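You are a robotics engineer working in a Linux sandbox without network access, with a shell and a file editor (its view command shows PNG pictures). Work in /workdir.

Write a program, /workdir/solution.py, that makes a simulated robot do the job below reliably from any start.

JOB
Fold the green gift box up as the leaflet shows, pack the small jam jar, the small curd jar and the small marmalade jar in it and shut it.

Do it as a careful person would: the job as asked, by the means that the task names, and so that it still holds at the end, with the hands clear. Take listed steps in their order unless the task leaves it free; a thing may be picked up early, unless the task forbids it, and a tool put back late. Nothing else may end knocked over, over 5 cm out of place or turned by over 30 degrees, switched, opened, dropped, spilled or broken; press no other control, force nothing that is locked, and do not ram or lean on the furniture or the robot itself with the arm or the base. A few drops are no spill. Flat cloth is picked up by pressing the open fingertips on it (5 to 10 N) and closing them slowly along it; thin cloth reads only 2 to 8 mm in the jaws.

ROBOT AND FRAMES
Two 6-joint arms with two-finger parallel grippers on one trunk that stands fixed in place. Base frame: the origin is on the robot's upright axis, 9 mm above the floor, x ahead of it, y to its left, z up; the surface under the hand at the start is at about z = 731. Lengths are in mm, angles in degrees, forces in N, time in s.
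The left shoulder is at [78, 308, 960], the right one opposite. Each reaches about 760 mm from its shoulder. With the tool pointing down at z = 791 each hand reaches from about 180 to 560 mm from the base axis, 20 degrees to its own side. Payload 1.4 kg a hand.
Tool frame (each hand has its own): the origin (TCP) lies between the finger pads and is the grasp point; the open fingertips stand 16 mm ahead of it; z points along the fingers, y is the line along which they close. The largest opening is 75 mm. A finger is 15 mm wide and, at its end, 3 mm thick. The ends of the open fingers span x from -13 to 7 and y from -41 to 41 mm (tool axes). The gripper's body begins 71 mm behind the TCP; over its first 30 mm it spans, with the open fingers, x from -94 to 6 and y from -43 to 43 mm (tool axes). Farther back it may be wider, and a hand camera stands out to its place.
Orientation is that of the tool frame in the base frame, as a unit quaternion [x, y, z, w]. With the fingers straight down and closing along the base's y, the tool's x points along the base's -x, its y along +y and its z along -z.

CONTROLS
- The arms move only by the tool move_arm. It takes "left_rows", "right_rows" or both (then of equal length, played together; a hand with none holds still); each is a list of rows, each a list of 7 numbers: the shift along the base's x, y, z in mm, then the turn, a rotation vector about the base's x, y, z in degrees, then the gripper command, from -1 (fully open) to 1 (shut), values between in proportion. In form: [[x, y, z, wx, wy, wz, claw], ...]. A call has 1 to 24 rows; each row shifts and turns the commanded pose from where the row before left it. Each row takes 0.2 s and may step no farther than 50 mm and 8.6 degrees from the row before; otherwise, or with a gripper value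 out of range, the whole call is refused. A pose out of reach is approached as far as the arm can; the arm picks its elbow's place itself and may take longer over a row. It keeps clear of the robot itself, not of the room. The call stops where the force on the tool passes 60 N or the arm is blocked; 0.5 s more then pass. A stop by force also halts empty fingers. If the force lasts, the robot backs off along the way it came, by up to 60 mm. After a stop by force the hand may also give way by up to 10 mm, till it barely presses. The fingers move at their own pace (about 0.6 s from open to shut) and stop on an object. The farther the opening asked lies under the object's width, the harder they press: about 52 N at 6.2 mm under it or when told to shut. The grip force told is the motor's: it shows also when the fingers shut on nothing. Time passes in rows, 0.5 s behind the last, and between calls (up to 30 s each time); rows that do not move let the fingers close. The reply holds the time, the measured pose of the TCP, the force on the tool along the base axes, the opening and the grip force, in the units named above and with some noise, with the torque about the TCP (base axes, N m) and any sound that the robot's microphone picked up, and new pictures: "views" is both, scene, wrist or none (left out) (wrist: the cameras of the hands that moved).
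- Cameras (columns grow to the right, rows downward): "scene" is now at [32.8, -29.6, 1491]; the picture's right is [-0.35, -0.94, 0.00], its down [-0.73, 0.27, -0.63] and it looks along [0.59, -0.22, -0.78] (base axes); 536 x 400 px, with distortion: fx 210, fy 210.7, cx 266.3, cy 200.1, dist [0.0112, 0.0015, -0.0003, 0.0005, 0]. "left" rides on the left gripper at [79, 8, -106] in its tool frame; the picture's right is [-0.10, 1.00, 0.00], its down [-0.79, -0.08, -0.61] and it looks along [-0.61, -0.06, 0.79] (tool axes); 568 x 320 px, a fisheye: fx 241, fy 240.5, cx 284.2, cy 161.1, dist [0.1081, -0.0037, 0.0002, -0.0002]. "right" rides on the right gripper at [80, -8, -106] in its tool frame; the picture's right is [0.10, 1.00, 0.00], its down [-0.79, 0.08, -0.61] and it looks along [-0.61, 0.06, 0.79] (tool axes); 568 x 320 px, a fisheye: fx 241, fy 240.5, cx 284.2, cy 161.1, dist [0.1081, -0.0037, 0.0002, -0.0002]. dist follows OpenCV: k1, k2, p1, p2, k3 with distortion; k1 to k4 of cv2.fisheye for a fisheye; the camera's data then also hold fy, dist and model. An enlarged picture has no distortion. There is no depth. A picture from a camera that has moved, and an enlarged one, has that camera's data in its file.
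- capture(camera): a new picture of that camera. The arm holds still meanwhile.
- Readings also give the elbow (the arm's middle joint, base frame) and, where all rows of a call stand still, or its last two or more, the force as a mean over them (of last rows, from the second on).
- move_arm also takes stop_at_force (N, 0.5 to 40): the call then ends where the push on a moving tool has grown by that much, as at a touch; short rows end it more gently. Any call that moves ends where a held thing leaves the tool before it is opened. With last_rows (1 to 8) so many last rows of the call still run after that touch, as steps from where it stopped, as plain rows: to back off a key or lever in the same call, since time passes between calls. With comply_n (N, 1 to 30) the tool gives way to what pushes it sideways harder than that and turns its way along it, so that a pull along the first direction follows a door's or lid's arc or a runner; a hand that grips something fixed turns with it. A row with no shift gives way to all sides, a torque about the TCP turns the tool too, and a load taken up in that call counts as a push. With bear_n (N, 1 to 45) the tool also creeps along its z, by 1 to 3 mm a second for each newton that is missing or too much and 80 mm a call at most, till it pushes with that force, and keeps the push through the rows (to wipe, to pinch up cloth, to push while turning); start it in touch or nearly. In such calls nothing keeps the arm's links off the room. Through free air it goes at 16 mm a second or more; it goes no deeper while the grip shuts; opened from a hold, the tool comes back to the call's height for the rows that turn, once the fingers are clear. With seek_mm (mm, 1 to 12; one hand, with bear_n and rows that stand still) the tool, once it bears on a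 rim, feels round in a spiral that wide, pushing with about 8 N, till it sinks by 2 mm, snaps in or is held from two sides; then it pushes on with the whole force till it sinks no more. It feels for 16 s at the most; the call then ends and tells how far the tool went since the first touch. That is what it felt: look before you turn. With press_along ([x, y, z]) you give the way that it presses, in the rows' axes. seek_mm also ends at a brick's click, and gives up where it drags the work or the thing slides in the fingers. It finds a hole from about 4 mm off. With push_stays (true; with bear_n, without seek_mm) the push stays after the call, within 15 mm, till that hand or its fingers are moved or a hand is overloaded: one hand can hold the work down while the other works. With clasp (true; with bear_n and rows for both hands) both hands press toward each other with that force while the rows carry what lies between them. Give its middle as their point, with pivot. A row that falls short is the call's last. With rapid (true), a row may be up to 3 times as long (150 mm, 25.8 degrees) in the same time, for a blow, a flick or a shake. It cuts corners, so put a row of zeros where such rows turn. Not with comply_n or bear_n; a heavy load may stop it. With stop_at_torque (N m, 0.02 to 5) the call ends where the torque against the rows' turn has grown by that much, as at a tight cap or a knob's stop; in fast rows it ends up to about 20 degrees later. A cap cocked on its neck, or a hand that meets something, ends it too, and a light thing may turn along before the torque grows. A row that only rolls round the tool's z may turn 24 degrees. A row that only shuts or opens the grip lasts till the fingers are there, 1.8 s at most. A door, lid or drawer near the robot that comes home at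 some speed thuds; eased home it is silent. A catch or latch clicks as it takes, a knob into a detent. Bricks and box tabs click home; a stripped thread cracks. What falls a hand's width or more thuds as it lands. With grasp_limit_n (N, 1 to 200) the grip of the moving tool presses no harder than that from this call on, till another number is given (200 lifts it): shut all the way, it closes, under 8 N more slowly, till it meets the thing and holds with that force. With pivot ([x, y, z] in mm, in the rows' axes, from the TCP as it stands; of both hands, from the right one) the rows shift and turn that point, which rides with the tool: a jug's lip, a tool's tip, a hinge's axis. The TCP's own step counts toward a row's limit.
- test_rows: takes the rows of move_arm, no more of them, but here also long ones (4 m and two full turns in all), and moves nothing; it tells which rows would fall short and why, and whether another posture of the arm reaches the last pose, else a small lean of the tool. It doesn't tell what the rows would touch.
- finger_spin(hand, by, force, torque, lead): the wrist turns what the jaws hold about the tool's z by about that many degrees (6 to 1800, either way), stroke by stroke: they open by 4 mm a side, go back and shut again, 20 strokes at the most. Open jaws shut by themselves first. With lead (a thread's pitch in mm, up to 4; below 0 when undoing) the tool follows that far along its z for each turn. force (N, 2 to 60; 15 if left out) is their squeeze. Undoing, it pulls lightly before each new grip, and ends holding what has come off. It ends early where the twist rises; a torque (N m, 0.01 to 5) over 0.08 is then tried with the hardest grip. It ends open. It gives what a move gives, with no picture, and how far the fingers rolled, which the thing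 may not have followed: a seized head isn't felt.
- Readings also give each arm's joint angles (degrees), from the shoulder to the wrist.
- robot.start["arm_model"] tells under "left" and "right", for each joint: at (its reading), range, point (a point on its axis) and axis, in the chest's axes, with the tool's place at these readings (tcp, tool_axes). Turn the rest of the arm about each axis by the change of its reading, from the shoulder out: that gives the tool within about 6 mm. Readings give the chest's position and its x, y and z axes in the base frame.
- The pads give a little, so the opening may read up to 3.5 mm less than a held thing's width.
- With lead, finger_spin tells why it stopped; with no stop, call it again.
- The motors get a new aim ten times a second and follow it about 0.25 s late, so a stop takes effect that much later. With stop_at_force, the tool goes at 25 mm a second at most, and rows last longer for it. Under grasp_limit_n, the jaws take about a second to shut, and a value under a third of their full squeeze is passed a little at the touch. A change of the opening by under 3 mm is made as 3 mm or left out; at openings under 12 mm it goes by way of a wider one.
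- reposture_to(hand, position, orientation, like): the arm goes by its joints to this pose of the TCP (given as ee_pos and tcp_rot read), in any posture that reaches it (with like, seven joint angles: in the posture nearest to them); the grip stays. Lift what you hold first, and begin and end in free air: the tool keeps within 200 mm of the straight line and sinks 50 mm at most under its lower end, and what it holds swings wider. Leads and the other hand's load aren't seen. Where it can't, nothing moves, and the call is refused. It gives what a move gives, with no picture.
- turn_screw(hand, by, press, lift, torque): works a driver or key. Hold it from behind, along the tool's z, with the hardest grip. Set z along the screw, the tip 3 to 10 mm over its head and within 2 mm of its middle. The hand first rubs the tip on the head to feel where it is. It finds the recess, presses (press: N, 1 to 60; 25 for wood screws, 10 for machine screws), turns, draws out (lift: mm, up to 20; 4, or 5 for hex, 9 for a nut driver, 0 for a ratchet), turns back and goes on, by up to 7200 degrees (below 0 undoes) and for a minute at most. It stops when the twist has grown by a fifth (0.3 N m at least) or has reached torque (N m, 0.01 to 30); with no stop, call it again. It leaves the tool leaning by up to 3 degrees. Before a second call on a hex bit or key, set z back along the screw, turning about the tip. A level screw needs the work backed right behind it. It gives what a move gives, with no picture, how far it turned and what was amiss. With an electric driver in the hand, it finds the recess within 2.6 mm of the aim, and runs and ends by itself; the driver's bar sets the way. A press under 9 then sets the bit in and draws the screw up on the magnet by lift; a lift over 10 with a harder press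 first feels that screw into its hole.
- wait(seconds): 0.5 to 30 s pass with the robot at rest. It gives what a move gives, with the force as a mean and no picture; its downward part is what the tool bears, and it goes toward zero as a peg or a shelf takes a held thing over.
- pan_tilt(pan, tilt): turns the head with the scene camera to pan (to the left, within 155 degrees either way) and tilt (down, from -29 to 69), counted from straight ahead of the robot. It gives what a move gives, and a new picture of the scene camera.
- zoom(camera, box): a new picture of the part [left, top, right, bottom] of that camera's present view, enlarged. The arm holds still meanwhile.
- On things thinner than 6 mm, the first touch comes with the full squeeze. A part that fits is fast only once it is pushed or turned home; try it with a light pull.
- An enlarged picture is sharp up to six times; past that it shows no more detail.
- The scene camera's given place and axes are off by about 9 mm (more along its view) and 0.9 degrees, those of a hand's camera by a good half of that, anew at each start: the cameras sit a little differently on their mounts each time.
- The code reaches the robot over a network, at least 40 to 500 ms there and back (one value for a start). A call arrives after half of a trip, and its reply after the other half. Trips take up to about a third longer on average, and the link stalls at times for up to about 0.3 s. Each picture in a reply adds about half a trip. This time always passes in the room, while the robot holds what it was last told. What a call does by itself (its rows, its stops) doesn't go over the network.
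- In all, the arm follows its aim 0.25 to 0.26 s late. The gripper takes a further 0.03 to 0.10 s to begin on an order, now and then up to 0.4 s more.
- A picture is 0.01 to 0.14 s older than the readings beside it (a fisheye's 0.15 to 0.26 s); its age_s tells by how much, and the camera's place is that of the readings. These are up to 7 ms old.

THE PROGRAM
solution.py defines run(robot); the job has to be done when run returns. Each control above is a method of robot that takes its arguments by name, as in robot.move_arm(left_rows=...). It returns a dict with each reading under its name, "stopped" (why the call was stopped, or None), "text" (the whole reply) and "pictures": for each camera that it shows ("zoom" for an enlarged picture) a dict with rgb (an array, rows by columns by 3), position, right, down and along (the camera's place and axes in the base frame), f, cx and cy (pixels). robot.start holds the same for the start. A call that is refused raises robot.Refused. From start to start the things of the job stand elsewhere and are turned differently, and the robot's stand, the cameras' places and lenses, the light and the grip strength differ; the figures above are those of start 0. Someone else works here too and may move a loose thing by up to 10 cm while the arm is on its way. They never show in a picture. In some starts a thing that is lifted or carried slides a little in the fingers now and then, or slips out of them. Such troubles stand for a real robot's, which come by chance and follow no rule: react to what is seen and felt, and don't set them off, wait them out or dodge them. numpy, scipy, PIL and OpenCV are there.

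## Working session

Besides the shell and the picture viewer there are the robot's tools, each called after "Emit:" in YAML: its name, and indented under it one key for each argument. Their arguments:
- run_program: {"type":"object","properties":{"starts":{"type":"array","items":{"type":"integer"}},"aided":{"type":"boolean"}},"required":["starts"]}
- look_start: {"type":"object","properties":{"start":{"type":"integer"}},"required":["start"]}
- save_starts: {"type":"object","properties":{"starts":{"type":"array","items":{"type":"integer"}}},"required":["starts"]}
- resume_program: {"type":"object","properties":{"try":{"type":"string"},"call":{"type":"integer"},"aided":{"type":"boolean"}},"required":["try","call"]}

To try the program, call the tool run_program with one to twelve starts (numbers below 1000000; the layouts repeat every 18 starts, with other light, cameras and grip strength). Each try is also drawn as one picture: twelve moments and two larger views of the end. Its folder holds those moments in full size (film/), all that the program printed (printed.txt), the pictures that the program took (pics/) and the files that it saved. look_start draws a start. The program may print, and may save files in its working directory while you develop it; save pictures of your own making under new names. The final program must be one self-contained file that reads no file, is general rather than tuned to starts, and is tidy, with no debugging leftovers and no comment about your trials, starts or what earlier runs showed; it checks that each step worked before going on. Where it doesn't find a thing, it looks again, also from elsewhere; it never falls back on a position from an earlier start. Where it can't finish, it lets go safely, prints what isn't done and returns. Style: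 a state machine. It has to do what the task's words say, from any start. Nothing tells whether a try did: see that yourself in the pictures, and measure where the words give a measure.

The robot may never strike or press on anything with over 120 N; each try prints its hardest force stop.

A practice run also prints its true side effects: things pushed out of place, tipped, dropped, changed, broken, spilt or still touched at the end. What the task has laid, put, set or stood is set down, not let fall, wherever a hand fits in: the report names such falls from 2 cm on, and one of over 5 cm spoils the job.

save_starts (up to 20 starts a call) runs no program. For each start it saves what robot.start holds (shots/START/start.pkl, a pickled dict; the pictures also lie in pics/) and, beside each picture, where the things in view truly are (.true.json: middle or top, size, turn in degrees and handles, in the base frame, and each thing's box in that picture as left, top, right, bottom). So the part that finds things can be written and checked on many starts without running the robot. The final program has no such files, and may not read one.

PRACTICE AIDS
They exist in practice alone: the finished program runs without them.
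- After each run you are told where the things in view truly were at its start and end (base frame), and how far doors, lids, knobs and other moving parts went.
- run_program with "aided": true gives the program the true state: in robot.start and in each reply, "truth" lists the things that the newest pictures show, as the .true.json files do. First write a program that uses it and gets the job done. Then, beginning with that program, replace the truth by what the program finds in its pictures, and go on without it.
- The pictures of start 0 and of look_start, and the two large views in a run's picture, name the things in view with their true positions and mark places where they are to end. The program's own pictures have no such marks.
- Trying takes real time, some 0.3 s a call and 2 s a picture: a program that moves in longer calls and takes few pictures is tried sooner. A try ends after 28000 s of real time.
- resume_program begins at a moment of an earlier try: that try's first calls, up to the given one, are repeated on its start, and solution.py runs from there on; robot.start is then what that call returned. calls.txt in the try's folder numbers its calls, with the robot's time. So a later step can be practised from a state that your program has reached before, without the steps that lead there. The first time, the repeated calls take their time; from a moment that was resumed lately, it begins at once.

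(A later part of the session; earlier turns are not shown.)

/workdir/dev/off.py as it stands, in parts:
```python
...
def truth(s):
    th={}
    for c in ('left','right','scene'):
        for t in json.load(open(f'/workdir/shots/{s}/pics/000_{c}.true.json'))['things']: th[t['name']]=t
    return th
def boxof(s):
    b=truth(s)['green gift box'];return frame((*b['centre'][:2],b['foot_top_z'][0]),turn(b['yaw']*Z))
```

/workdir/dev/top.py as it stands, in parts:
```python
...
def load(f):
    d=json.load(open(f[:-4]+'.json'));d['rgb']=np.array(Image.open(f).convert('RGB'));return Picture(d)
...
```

```bash
cd /workdir && cat dev/top3.py dev/chk.py dev/off.py; ls dev view; nproc; free -g | head -2
```

```text
exec(open('/workdir/dev/off.py').read())
tiles=[]
for s in range(18):
    p=Picture(pickle.load(open(f'/workdir/shots/{s}/start.pkl','rb'))['pictures']['scene']);B=boxof(s)
    xs=np.arange(900,100,-3.);ys=np.arange(600,-600,-3.)
    g=np.stack([*np.meshgrid(xs,ys,indexing='ij'),np.full((len(xs),len(ys)),B[2,3])],-1)
    px=p.project(carry(inverse(p.pose),g.reshape(-1,3))).reshape(len(xs),len(ys),2)
    im=np.ascontiguousarray(np.clip(p.colours(px),0,255).astype(np.uint8))
    for x in range(200,900,100):
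        for y in range(-500,600,100): cv2.circle(im,(int((600-y)/3),int((900-x)/3)),3 if (x,y)==(400,0) else 1,(255,0,0),-1)
    cv2.putText(im,str(s),(5,20),0,.7,(255,255,0),2);tiles.append(im)
im=np.concatenate([np.concatenate(tiles[i:i+4] if i<16 else tiles[16:]+[tiles[0]*0]*2,1) for i in range(0,18,4)],0)
cv2.imwrite('/workdir/view/a.png',im[...,::-1])
# offline clearance checks
exec(open('/workdir/dev/off.py').read())
def hand_parts(w,side=1):
    parts={}
    for nm,s in (('f+',1),('f-',-1)):
        p=[]
        for h in np.arange(0,87,3.):
            t=np.interp(h,[0,27,60,87],[2.7,7.4,21,22]);x0=max(-94,-6.2-0.92*h)
            for x in np.linspace(x0,6.3,max(2,int((6.3-x0)/5)+1)):
                tt=t if x>-12 else np.interp(x,[x0,-12],[max(2.7,t*.6),t])
                p+=[(x,s*w/2,-h),(x,s*(w/2+tt),-h)]
        parts[nm]=np.array(p)
    def box(a,b,st=7):
        g=np.stack(np.meshgrid(*[np.linspace(i,j,int(abs(j-i)/st)+2) for i,j in zip(a,b)]),-1).reshape(-1,3)
        return g[(np.isclose(g,a)|np.isclose(g,b)).any(1)]
    parts['body']=box((-94,-44,-112),(7,44,-84))
    parts['wrist']=np.r_[box((-74,-30,-270),(-14,30,-110),9),box((-138,-28,-205),(-78,28,-130),9)]
    parts['cam']=np.r_[box((68,-8*side-15,-152),(106,-8*side+15,-113)),box((-14,-12,-138),(68,12,-124))]
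    return parts
DM={}
for n,p in PANELS.items():
    m=np.ones((1400,1400),np.uint8);cv2.fillPoly(m,[np.round((np.array(p[3],float)+350)*2).astype(np.int32)],0)
    DM[n]=cv2.distanceTransform(m,cv2.DIST_L2,5)/2
def panel_dist(pts,folds):
    out={}
    for n,T in panel_frames(folds).items():
        q=carry(inverse(T),pts);i=np.clip(np.round((q[:,:2]+350)*2).astype(int),0,1399)
        out[n]=np.hypot(DM[n][i[:,1],i[:,0]],np.maximum(0,abs(q[:,2]-1.5)-1.5))
    return out
SH=lambda n:''.join(w[0] for w in n.split()) if ' ' in n else n
def check(tag,hand,P,w,folds={},other=None,boxes=((400,0,740,-90),),near=8):
    parts=hand_parts(w,1 if hand=='right' else -1);msg=[]
    for nm,p in parts.items():
        q=carry(P,p)
        if nm[0]!='f' and q[:,2].min()<near+4: msg.append(f'{nm}:table {q[:,2].min():.0f}')
        for n,d in panel_dist(q,folds).items():
            if d.min()<near: msg.append(f'{nm}:{SH(n)} {d.min():.0f}'+(f'@{-p[d.argmin(),2]:.0f}' if nm[0]=='f' else ''))
    if other is not None:
        from scipy.spatial import cKDTree
        o=carry(other[0],np.concatenate(list(hand_parts(other[1],-1 if hand=='right' else 1).values())))
        msg.append(f'other {cKDTree(o).query(carry(P,np.concatenate(list(parts.values()))))[0].min():.0f}')
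    ms=[]
    for b in boxes:
        W=frame(b[:3],turn(b[3]*Z))@P;ms.append(f'{joint_margin(hand,W):.0f}/{body_gap(W):.0f}')
    print(f'{tag:10s}',P[:3,3],'m',' '.join(ms),'|',', '.join(msg))
def body_gap(W):
    c=carry(W,[-20,0,-103]);h=(c[2]-850)/100;return c[0]-247+36.5*h+13*max(h,-1.4)**2
def mirror(P): return np.diag([-1.,1,1,1])@P@np.diag([1.,-1,1,1])
def padpose(tip,toe,lean,op,out):
    P=hand_pose(tip,toe,lean);s=np.sign(P[:3,1]@out)
    return P@frame((0,-s*op/2,0))
def places(tag,items,xs=(360,400,440,480),ys=(-100,-50,0,50,100),yaws=range(-210,31,15),z=740):
    """items: list of (hand,pose). prints per yaw the best (x,y) and its score"""
    out=[]
    for yaw in yaws:
        best=(-999,)
        for x in xs:
            for y in ys:
                B=frame((x,y,z),turn(yaw*Z));sc=min(min(joint_margin(h,B@P),body_gap(B@P)-15) for h,P in items)
                if sc>best[0]: best=(sc,x,y)
        if best[0]>0: out.append(f'{yaw}:{best[0]:.0f}@{best[1]},{best[2]}')
    print(tag,' '.join(out))
def M(hand,P): return P if hand=='right' else mirror(P)
def pointing(tip,axis,camera):
    """hand at tip whose wrist lies along axis from it, camera side toward camera"""
    z=-unit(axis);x=unit(camera-z*(camera@z));return frame(tip,np.column_stack([x,np.cross(z,x),z]))
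def scan(tag,hand,tip,w,folds,boxes,touch=(),toes=range(0,271,30),us=range(-20,71,10),vs=range(-40,21,10),n=4,other=None):
    parts=hand_parts(w,1 if hand=='right' else -1);p=np.concatenate(list(parts.values()))[::3];p=p[p[:,2]<-20];out=[]
    for toe in toes:
        for a in us:
            for b in vs:
                P=hand_pose(tip,toe,(a,b));Ws=[frame(B[:3],turn(B[3]*Z))@P for B in boxes]
                jm=min(joint_margin(hand,W) for W in Ws);gap=min(body_gap(W) for W in Ws)
                if jm<10 or gap<25: continue
                q=carry(P,p);d={k:v.min() for k,v in panel_dist(q,folds).items() if k not in touch};d['table']=q[:,2].min();k=min(d,key=d.get)
                out.append((min(d[k],jm,gap-15),toe,a,b,k,d[k],jm,gap))
    for o in sorted(out,reverse=True)[:n]: print(tag,f'toe {o[1]} lean {o[2]},{o[3]} {o[4]} {o[5]:.0f} jm {o[6]:.0f} gap {o[7]:.0f}')
import pickle,json,glob,sys
for f in sorted(glob.glob('/workdir/src/[a-e]_*.py')): exec(open(f).read())
np.set_printoptions(precision=1,suppress=True,linewidth=200)
def truth(s):
    th={}
    for c in ('left','right','scene'):
        for t in json.load(open(f'/workdir/shots/{s}/pics/000_{c}.true.json'))['things']: th[t['name']]=t
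    return th
def boxof(s):
    b=truth(s)['green gift box'];return frame((*b['centre'][:2],b['foot_top_z'][0]),turn(b['yaw']*Z))
dev:
base.py
body.pkl
cal.pkl
cal1.py
cal2.py
chk.py
d_see_old.py
dry.py
e1.py
e10.py
e11.py
e12.py
e13.py
e14.py
e15.py
e16.py
e17.py
e18.py
e19.py
e2.py
e20.py
e21.py
e22.py
e23.py
e24.py
e25.py
e26.py
e27.py
e28.py
e29.py
e3.py
e30.py
e31.py
e32.py
e33.py
e34.py
e35.py
e36.py
e37.py
e38.py
e39.py
e4.py
e40.py
e41.py
e42.py
e43.py
e44.py
e45.py
e46.py
e47.py
e48.py
e49.py
e5.py
e50.py
e51.py
e52.py
e53.py
e54.py
e55.py
e56.py
e57.py
e6.py
e7.py
e8.py
e9.py
fing.py
fing2.py
geo0.py
gr.py
h.py
kid.py
ll.py
lv.py
mk.sh
montage.py
off.py
ops.py
ops_old.py
ortho.npy
ortho.py
outl.py
probe_an.py
probe_an2.py
probe_an3.py
pv.py
sag.py
sag2.py
sil.py
top.py
top2.py
top3.py

view:
a.png
b.png
lv.png
m.png
m1.png
2
               total        used        free      shared  buff/cache   available
Mem:               3           0           3           0           0           3
```

```bash
cd /workdir && for d in runs/082_start4 runs/082_start8 runs/082_start28; do echo == $d; grep -v "look" $d/log.txt | cut -c1-170 | head -30; done; python3 dev/top3.py; python3 - <<'E'
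import json
t=json.load(open('/workdir/shots/4/pics/000_scene.true.json'))
print(t.keys())
for x in t['things'][:4]: print(x)
print([x['name'] for x in t['things'] if 'gift' not in x['name']])
E
```

```text
== runs/082_start4
lag [-15.   19.7   1.6] [-26.8 -49.7   4.5]
expect [444.2 -59.4 739.5] -108.850471271026
11 dragged box 454 -82 741 -92  
lag [-12.5  14.    3.1] [-19.2 -36.2   5.5]
expect [432.  -51.7 739. ] -116.42397110813926
21 dragged box 437 -78 741 -98  
lag [-22.1  13.1   4.2] [  1.9 -33.1   2.3]
expect [400.5  -2.1 738.8] -159.52262121785915
MARK 30 
== runs/082_start8
lag [ 9.2 11.6  4.4] [ 0.7 -0.2  2.2]
expect [387.4  14.5 734.5] -166.95372620146145
11 dragged box 387 9 736 -160  
lag [-10.1  10.3   3.4] [-3.7  1.2  2.6]
expect [385.3  12.2 734.5] -168.8892241487999
21 dragged box 386 10 736 -166  
in [-10.7 -37.8 -10.6] out [ -10.9 -112.   -14.1] grip 0.1 w 74.2 F [  1.3  -1.3 -33.8] [1.8, 3.5, 30.3]
in [-10.7 -36.6 -10.9] out [ -10.9 -109.3  -14.6] grip 16.3 w 72.8 F [  1.4   1.7 -33.2]
in [ -4.9 -26.   -8.9] out [ -5.7 -94.7  -4.4] grip 16.2 w 68.8 F [  1.3  -0.9 -28.6]
in [ -1.8 -21.7  -9.3] out [ -4.9 -67.1   4. ] grip 0.0 w 47.4 F [  0.9  -2.5 -29.7]
in [ -0.6 -23.4  -9.7] out [ -2.7 -37.   -1.9] grip 0.1 w 15.8 F [  0.6  -4.6 -29.3]
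in [  0.7 -26.1 -10.6] out [  0.7 -26.1 -10.6] grip 11.6 w 0.0 F [  0.4  -5.3 -29.2]
32 cracked R[  0.7 -26.1 -10.6] F[  0.  -5. -29.] w0 box 382 -8 736 -166  
44 front L[  0.9 -20.3  -0.2] F[ -0.   5. -17.] w0 box 386 -1 736 -167  
MARK 46 
== runs/082_start28
lag [11.6 13.8  1.1] [ -3.  -15.3   1.9]
expect [381.5  16.  748.5] -109.5379204146065
11 dragged box 384 13 750 -103  
lag [ 1.2 24.4  2.4] [  8.5 -17.    1.3]
expect [388.   15.1 748.4] -159.53947705559509
21 dragged box 390 12 750 -151  
lag [-18.6  16.2   1.9] [21.8 -8.9  2.2]
expect [389.9  13.8 748.4] -157.72516593329016
31 dragged box 390 13 750 -155  
lag [-17.7  13.5   1.9] [20.3 -7.8  2.4]
expect [390.2  13.4 748.4] -158.82786034058162
41 dragged box 390 13 750 -156  
lag [-16.4  12.9   1.4] [19.7 -5.6  2.3]
expect [389.8  13.7 748.4] -159.43381090345196
51 dragged box 390 13 750 -157  
in [-11.2 -37.1  -7.3] out [ -11.9 -110.8  -11.1] grip 0.1 w 73.8 F [  1.   -2.  -35.1] [0.5, 0.5, 34.3]
in [-11.5 -35.5  -7.3] out [ -12.5 -107.8  -11.3] grip 16.1 w 72.4 F [  1.1   0.9 -34.7]
in [-12.2 -34.7  -6.8] out [ -13.7 -106.3    1.5] grip 17.2 w 72.1 F [  1.4  -1.  -27.8]
in [-12.1 -33.1  -7.4] out [-14.3 -99.   17.2] grip 16.1 w 70.4 F [  1.5  -0.2 -26.5]
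in [-12.4 -36.5  -8. ] out [-15.4 -89.1  30. ] grip 10.9 w 64.9 F [  1.8   2.2 -25.1]
in [-12.7 -41.8  -8.3] out [-15.4 -86.7  30.2] grip 17.1 w 59.2 F [  2.3   3.8 -24. ]
66 cracked R[-14.1 -64.3  11. ] F[  2.   4. -24.] w59 box 390 11 750 -157  front=44
77 front L[-29.5  -8.7  16.4] F[  1.   8. -22.] w0 box 393 8 750 -157  front=160 lfe=-74 rfe=-74
MARK 79 
dict_keys(['time_s', 'things'])
{'name': 'green gift box', 'centre': [460.0, -85.0, 741.0], 'size': [186.0, 103.0, 3.0], 'yaw': -88.0, 'tilt': 0, 'foot_top_z': [740.0, 743.0], 'box': [269, 206, 318, 231]}
{'name': 'small jam jar', 'centre': [441.0, 240.0, 760.0], 'size': [43.0, 43.0, 40.0], 'yaw': -112.0, 'tilt': 0, 'foot_top_z': [740.0, 780.0], 'box': [201, 207, 214, 222]}
{'name': 'green gift box inside', 'top': [464.0, -85.0, 743.0], 'size': [142.0, 76.0], 'yaw': -88.0}
{'name': 'small curd jar', 'centre': [686.0, 21.0, 760.0], 'size': [43.0, 43.0, 40.0], 'yaw': 138.0, 'tilt': 0, 'foot_top_z': [740.0, 780.0], 'box': [264, 162, 274, 176]}
['small jam jar', 'small curd jar', 'small marmalade jar']
```

View /workdir/view/a.png

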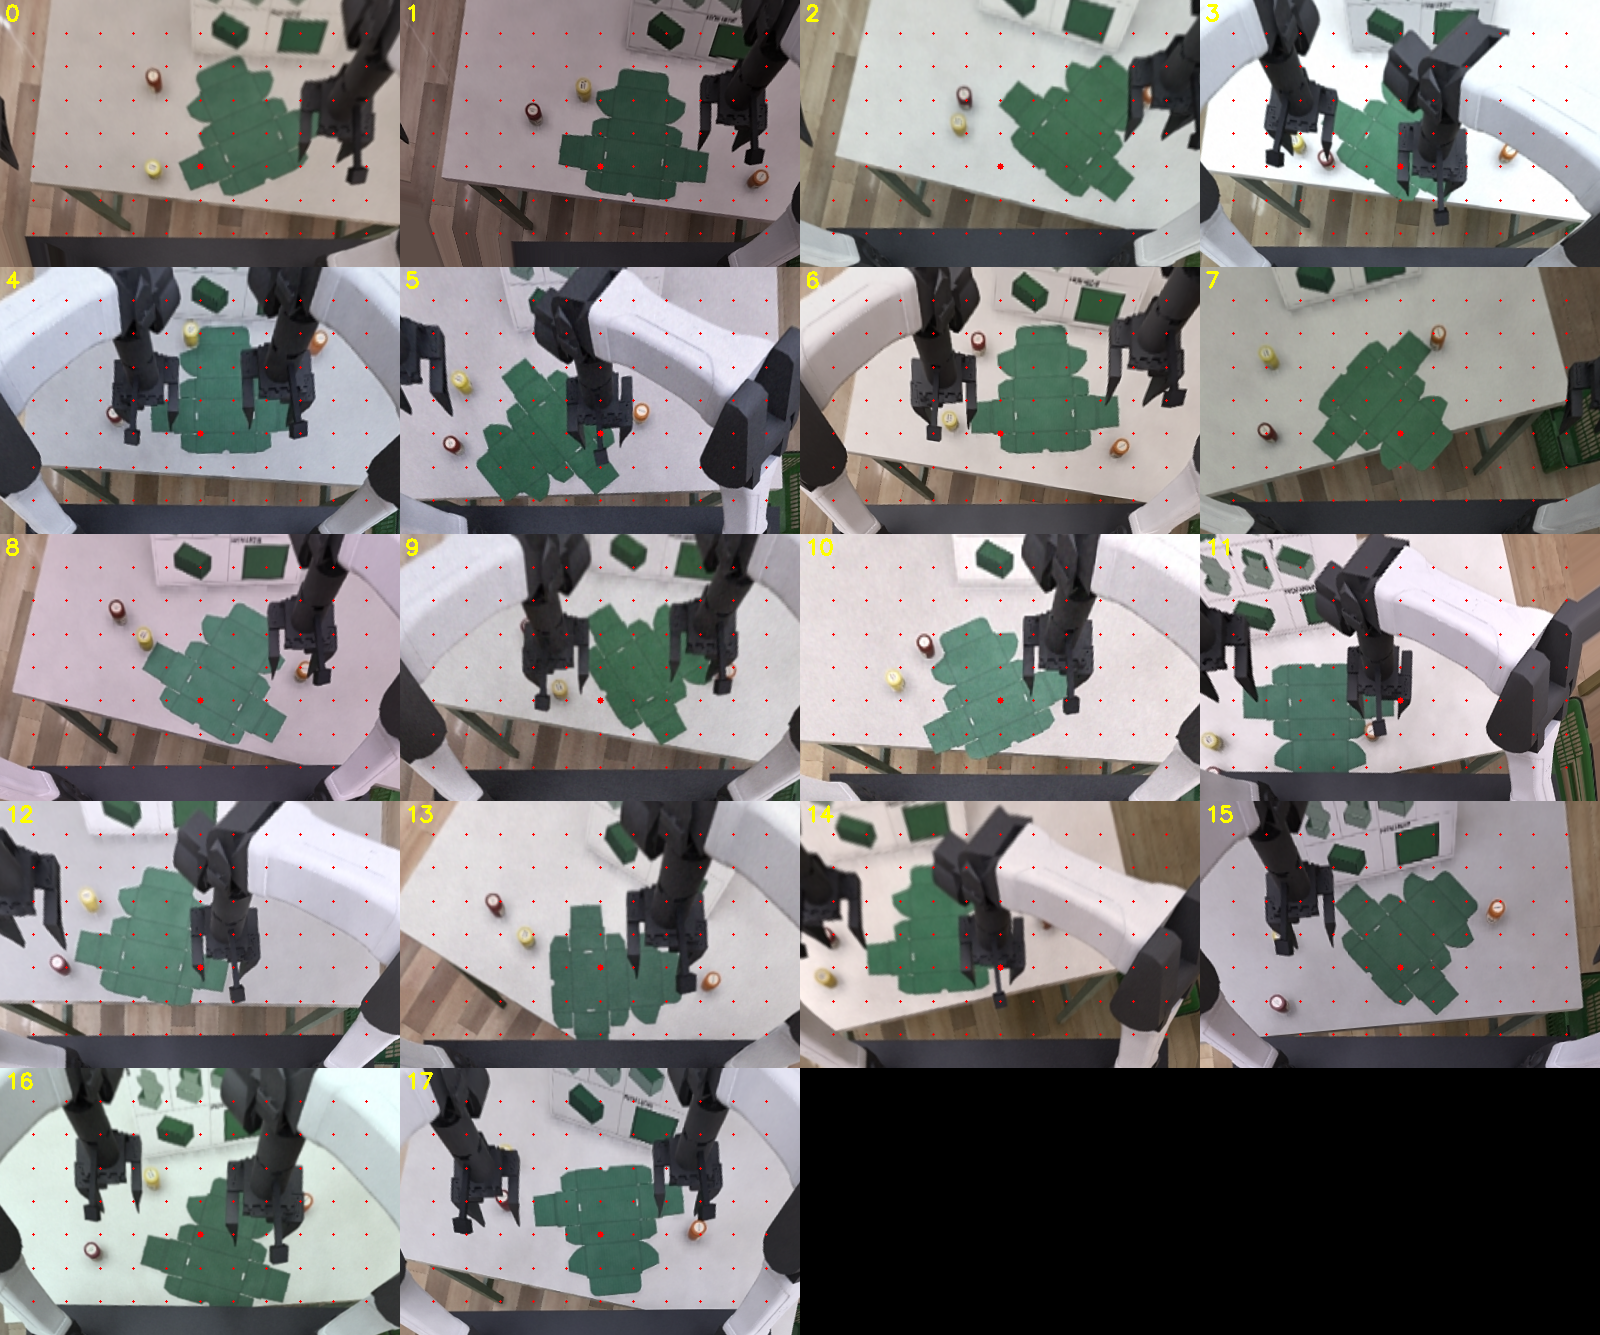

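```bash
cd /workdir && ls runs/083_start10/pics runs/027_start10/pics | grep png | tr '\n' ' '; ls runs/*/pics/*zoom*.png | head -5; ls shots; python3 - <<'E'
import cv2,numpy as np,json
tiles=[]
for s in range(18):
    for c in ('left','right'):
        im=cv2.imread(f'/workdir/shots/{s}/pics/000_{c}.png')
        for t in json.load(open(f'/workdir/shots/{s}/pics/000_{c}.true.json'))['things']:
            if 'jar' in t['name']:
                l,tp,r,b=t['box'];x,y=(l+r)//2,(tp+b)//2
                tiles.append(cv2.resize(cv2.getRectSubPix(im,(64,64),(x,y)),None,fx=2,fy=2,interpolation=cv2.INTER_CUBIC))
print(len(tiles));tiles=(tiles+[tiles[0]*0]*40)[:40]
cv2.imwrite('/workdir/view/a.png',np.concatenate([np.concatenate(tiles[i:i+10],1) for i in range(0,40,10)],0))
E
```

```text
430_scene.png 436_left.png 442_left.png 452_left.png 459_left.png 469_right.png 476_right.png 479_left.png 480_right.png 482_scene.png runs/002_start7/pics/007_zoom.png
runs/054_start10/pics/183_zoom.png
runs/054_start10/pics/196_zoom.png
runs/078_start10/pics/415_zoom.png
runs/078_start10/pics/417_zoom.png
0
1
10
11
12
13
14
15
16
17
2
3
4
5
6
7
8
9ls: cannot access 'runs/027_start10/pics': No such file or directory
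Traceback (most recent call last):
  File "<stdin>", line 8, in <module>
KeyError: 'box'
```

View /workdir/view/a.png

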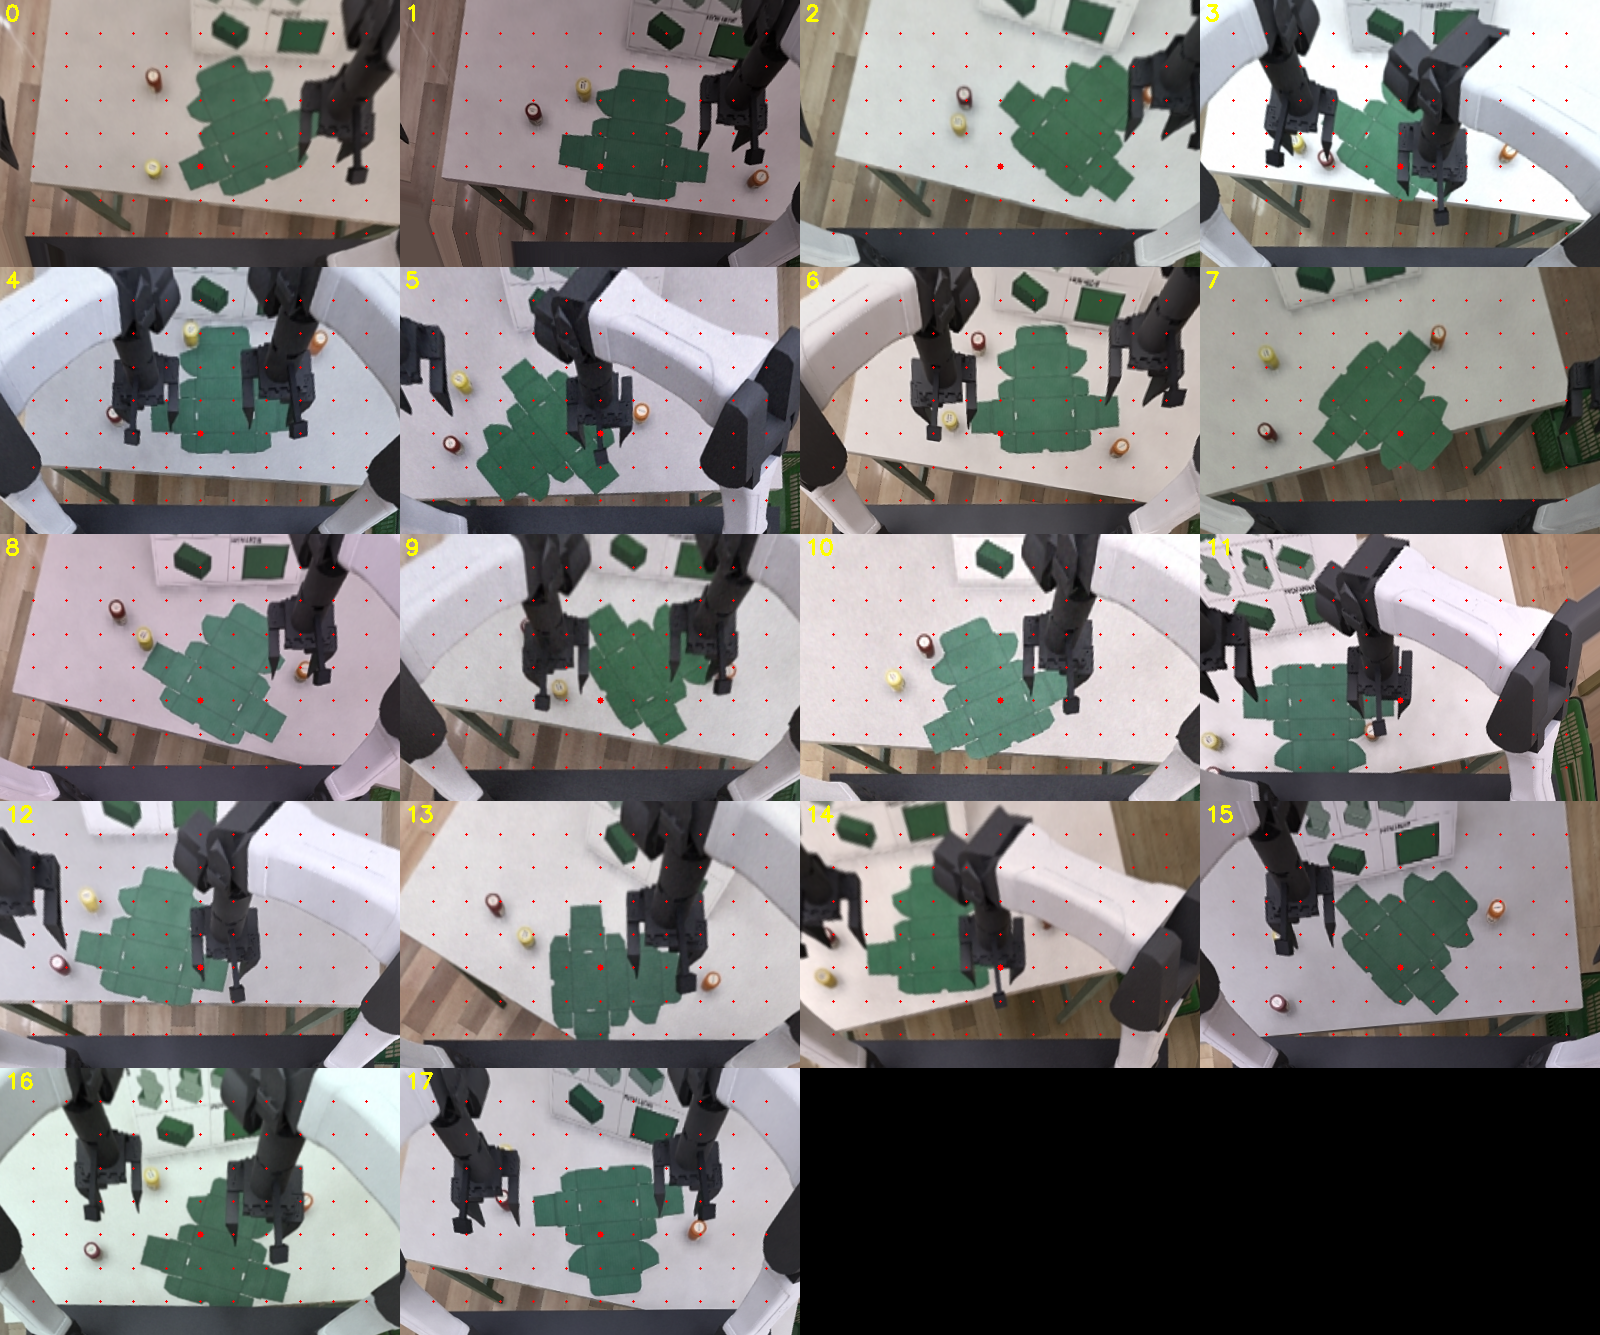

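Emit:
save_starts:
  starts: [18,19,20,21,22,23,24,25,26,27,28,29,30,31,32,33,34,35]

```text
shots/18: start.pkl, pics/000_scene.true.json, pics/000_right.true.json, pics/000_left.true.json
shots/19: start.pkl, pics/000_scene.true.json, pics/000_right.true.json, pics/000_left.true.json
shots/20: start.pkl, pics/000_scene.true.json, pics/000_right.true.json, pics/000_left.true.json
shots/21: start.pkl, pics/000_scene.true.json, pics/000_right.true.json, pics/000_left.true.json
shots/22: start.pkl, pics/000_scene.true.json, pics/000_right.true.json, pics/000_left.true.json
shots/23: start.pkl, pics/000_scene.true.json, pics/000_right.true.json, pics/000_left.true.json
shots/24: start.pkl, pics/000_scene.true.json, pics/000_right.true.json, pics/000_left.true.json
shots/25: start.pkl, pics/000_scene.true.json, pics/000_right.true.json, pics/000_left.true.json
shots/26: start.pkl, pics/000_scene.true.json, pics/000_right.true.json, pics/000_left.true.json
shots/27: start.pkl, pics/000_scene.true.json, pics/000_right.true.json, pics/000_left.true.json
shots/28: start.pkl, pics/000_scene.true.json, pics/000_right.true.json, pics/000_left.true.json
shots/29: start.pkl, pics/000_scene.true.json, pics/000_right.true.json, pics/000_left.true.json
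shots/30: start.pkl, pics/000_scene.true.json, pics/000_right.true.json, pics/000_left.true.json
shots/31: start.pkl, pics/000_scene.true.json, pics/000_right.true.json, pics/000_left.true.json
shots/32: start.pkl, pics/000_scene.true.json, pics/000_right.true.json, pics/000_left.true.json
shots/33: start.pkl, pics/000_scene.true.json, pics/000_right.true.json, pics/000_left.true.json
shots/34: start.pkl, pics/000_scene.true.json, pics/000_right.true.json, pics/000_left.true.json
shots/35: start.pkl, pics/000_scene.true.json, pics/000_right.true.json, pics/000_left.true.json
```

```bash
cd /workdir && python3 - <<'E'
exec(open('/workdir/dev/off.py').read())
tiles=[]
for s in range(36):
    for c in ('left','right'):
        im=cv2.imread(f'/workdir/shots/{s}/pics/000_{c}.png')
        for t in json.load(open(f'/workdir/shots/{s}/pics/000_{c}.true.json'))['things']:
            if 'jar' in t['name'] and 'box' in t:
                l,tp,r,b=t['box'];x,y=(l+r)//2,(tp+b)//2
                if 20<y<250: tiles.append(cv2.resize(cv2.getRectSubPix(im,(64,64),(x,y)),None,fx=1.775,fy=1.775,interpolation=cv2.INTER_CUBIC))
print(len(tiles));tiles=(tiles+[tiles[0]*0]*40)[:30]
a=np.concatenate([np.concatenate(tiles[i:i+10],1) for i in range(0,30,10)],0)
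b=np.concatenate([cv2.imread(f'runs/083_start10/pics/{n}.png') for n in ('452_left','480_right')],1)
cv2.imwrite('/workdir/view/b.png',np.concatenate([a[:,:1136],b],0))
for s in range(18):
    print(s,*[(t['name'][6:9],[int(x) for x in t['centre']],t.get('tilt')) for t in truth(s).values() if 'jar' in t['name']],'|',boxof(s+18)[:3,3],[t.get('tilt') for t in truth(s+18).values() if 'jar' in t['name']])
print(cv2.imread('runs/002_start7/pics/007_zoom.png').shape,open('runs/002_start7/pics/007_zoom.json').read(),cv2.imread('runs/078_start10/pics/415_zoom.png').shape)
E
grep zoom runs/002_start7/calls.txt
```

```text
184
0 ('jam', [639, 136, 751], 0) ('cur', [380, 135, 751], 0) ('mar', [583, -428, 751], 0) | [ 461. -157.  731.] [0, 0, 0]
1 ('jam', [556, 197, 762], 0) ('cur', [630, 51, 762], 0) ('mar', [368, -463, 762], 0) | [438. -99. 742.] [0, 0, 0]
2 ('jam', [556, 102, 752], 0) ('cur', [480, 118, 752], 0) ('mar', [563, -426, 752], 0) | [ 446. -197.  732.] [0, 0, 0]
3 ('jam', [439, 211, 757], 0) ('cur', [486, 298, 757], 0) ('mar', [463, -326, 757], 0) | [482.  21. 737.] [0, 0, 0]
4 ('jam', [441, 240, 760], 0) ('cur', [686, 21, 760], 0) ('mar', [667, -355, 760], 0) | [460. -85. 740.] [0, 0, 0]
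5 ('jam', [357, 434, 755], 0) ('cur', [539, 411, 755], 0) ('mar', [448, -106, 755], 0) | [425. 128. 735.] [0, 0, 0]
6 ('jam', [658, 65, 760], 0) ('cur', [429, 149, 760], 0) ('mar', [346, -348, 760], 0) | [ 460. -132.  740.] [0, 0, 0]
7 ('jam', [387, 382, 764], 0) ('cur', [610, 376, 764], 0) ('mar', [662, -124, 764], 0) | [508.  75. 744.] [0, 0, 0]
8 ('jam', [627, 232, 754], 0) ('cur', [550, 155, 754], 0) ('mar', [455, -306, 754], 0) | [406. -49. 734.] [0, 0, 0]
9 ('jam', [593, 214, 766], 0) ('cur', [416, 123, 766], 0) ('mar', [462, -362, 766], 0) | [ 476. -100.  746.] [0, 0, 0]
10 ('jam', [547, 221, 768], 0) ('cur', [448, 307, 768], 0) ('mar', [609, -188, 768], 0) | [378.  13. 748.] [0, 0, 0]
11 ('jam', [177, 507, 751], 0) ('cur', [273, 519, 751], 0) ('mar', [306, 60, 751], 0) | [405. 220. 731.] [0, 0, 0]
12 ('jam', [386, 398, 763], 0) ('cur', [572, 314, 763], 0) ('mar', [629, -123, 763], 0) | [408. 139. 743.] [0, 0, 0]
13 ('jam', [570, 295, 762], 0) ('cur', [475, 206, 762], 0) ('mar', [351, -322, 762], 0) | [363.  27. 742.] [0, 0, 0]
14 ('jam', [482, 490, 760], 0) ('cur', [364, 499, 760], 0) ('mar', [537, -152, 760], 0) | [444. 165. 740.] [0, 0, 0]
15 ('jam', [277, 358, 763], 0) ('cur', [466, 349, 763], 0) ('mar', [543, -266, 763], 0) | [447.  20. 743.] [0, 0, 0]
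16 ('jam', [340, 307, 754], 0) ('cur', [557, 137, 754], 0) ('mar', [489, -309, 754], 0) | [303. -53. 734.] [0, 0, 0]
17 ('jam', [506, 272, 757], 0) ('cur', [635, 263, 757], 0) ('mar', [413, -288, 757], 0) | [503. -33. 737.] [0, 0, 0]
1 0.1 s zoom
2 0.3 s zoom
3 0.3 s zoom
4 0.4 s zoom
5 0.7 s zoom
6 0.8 s zoom
7 0.9 s zoomTraceback (most recent call last):
  File "<stdin>", line 16, in <module>
FileNotFoundError: [Errno 2] No such file or directory: 'runs/002_start7/pics/007_zoom.json'
```

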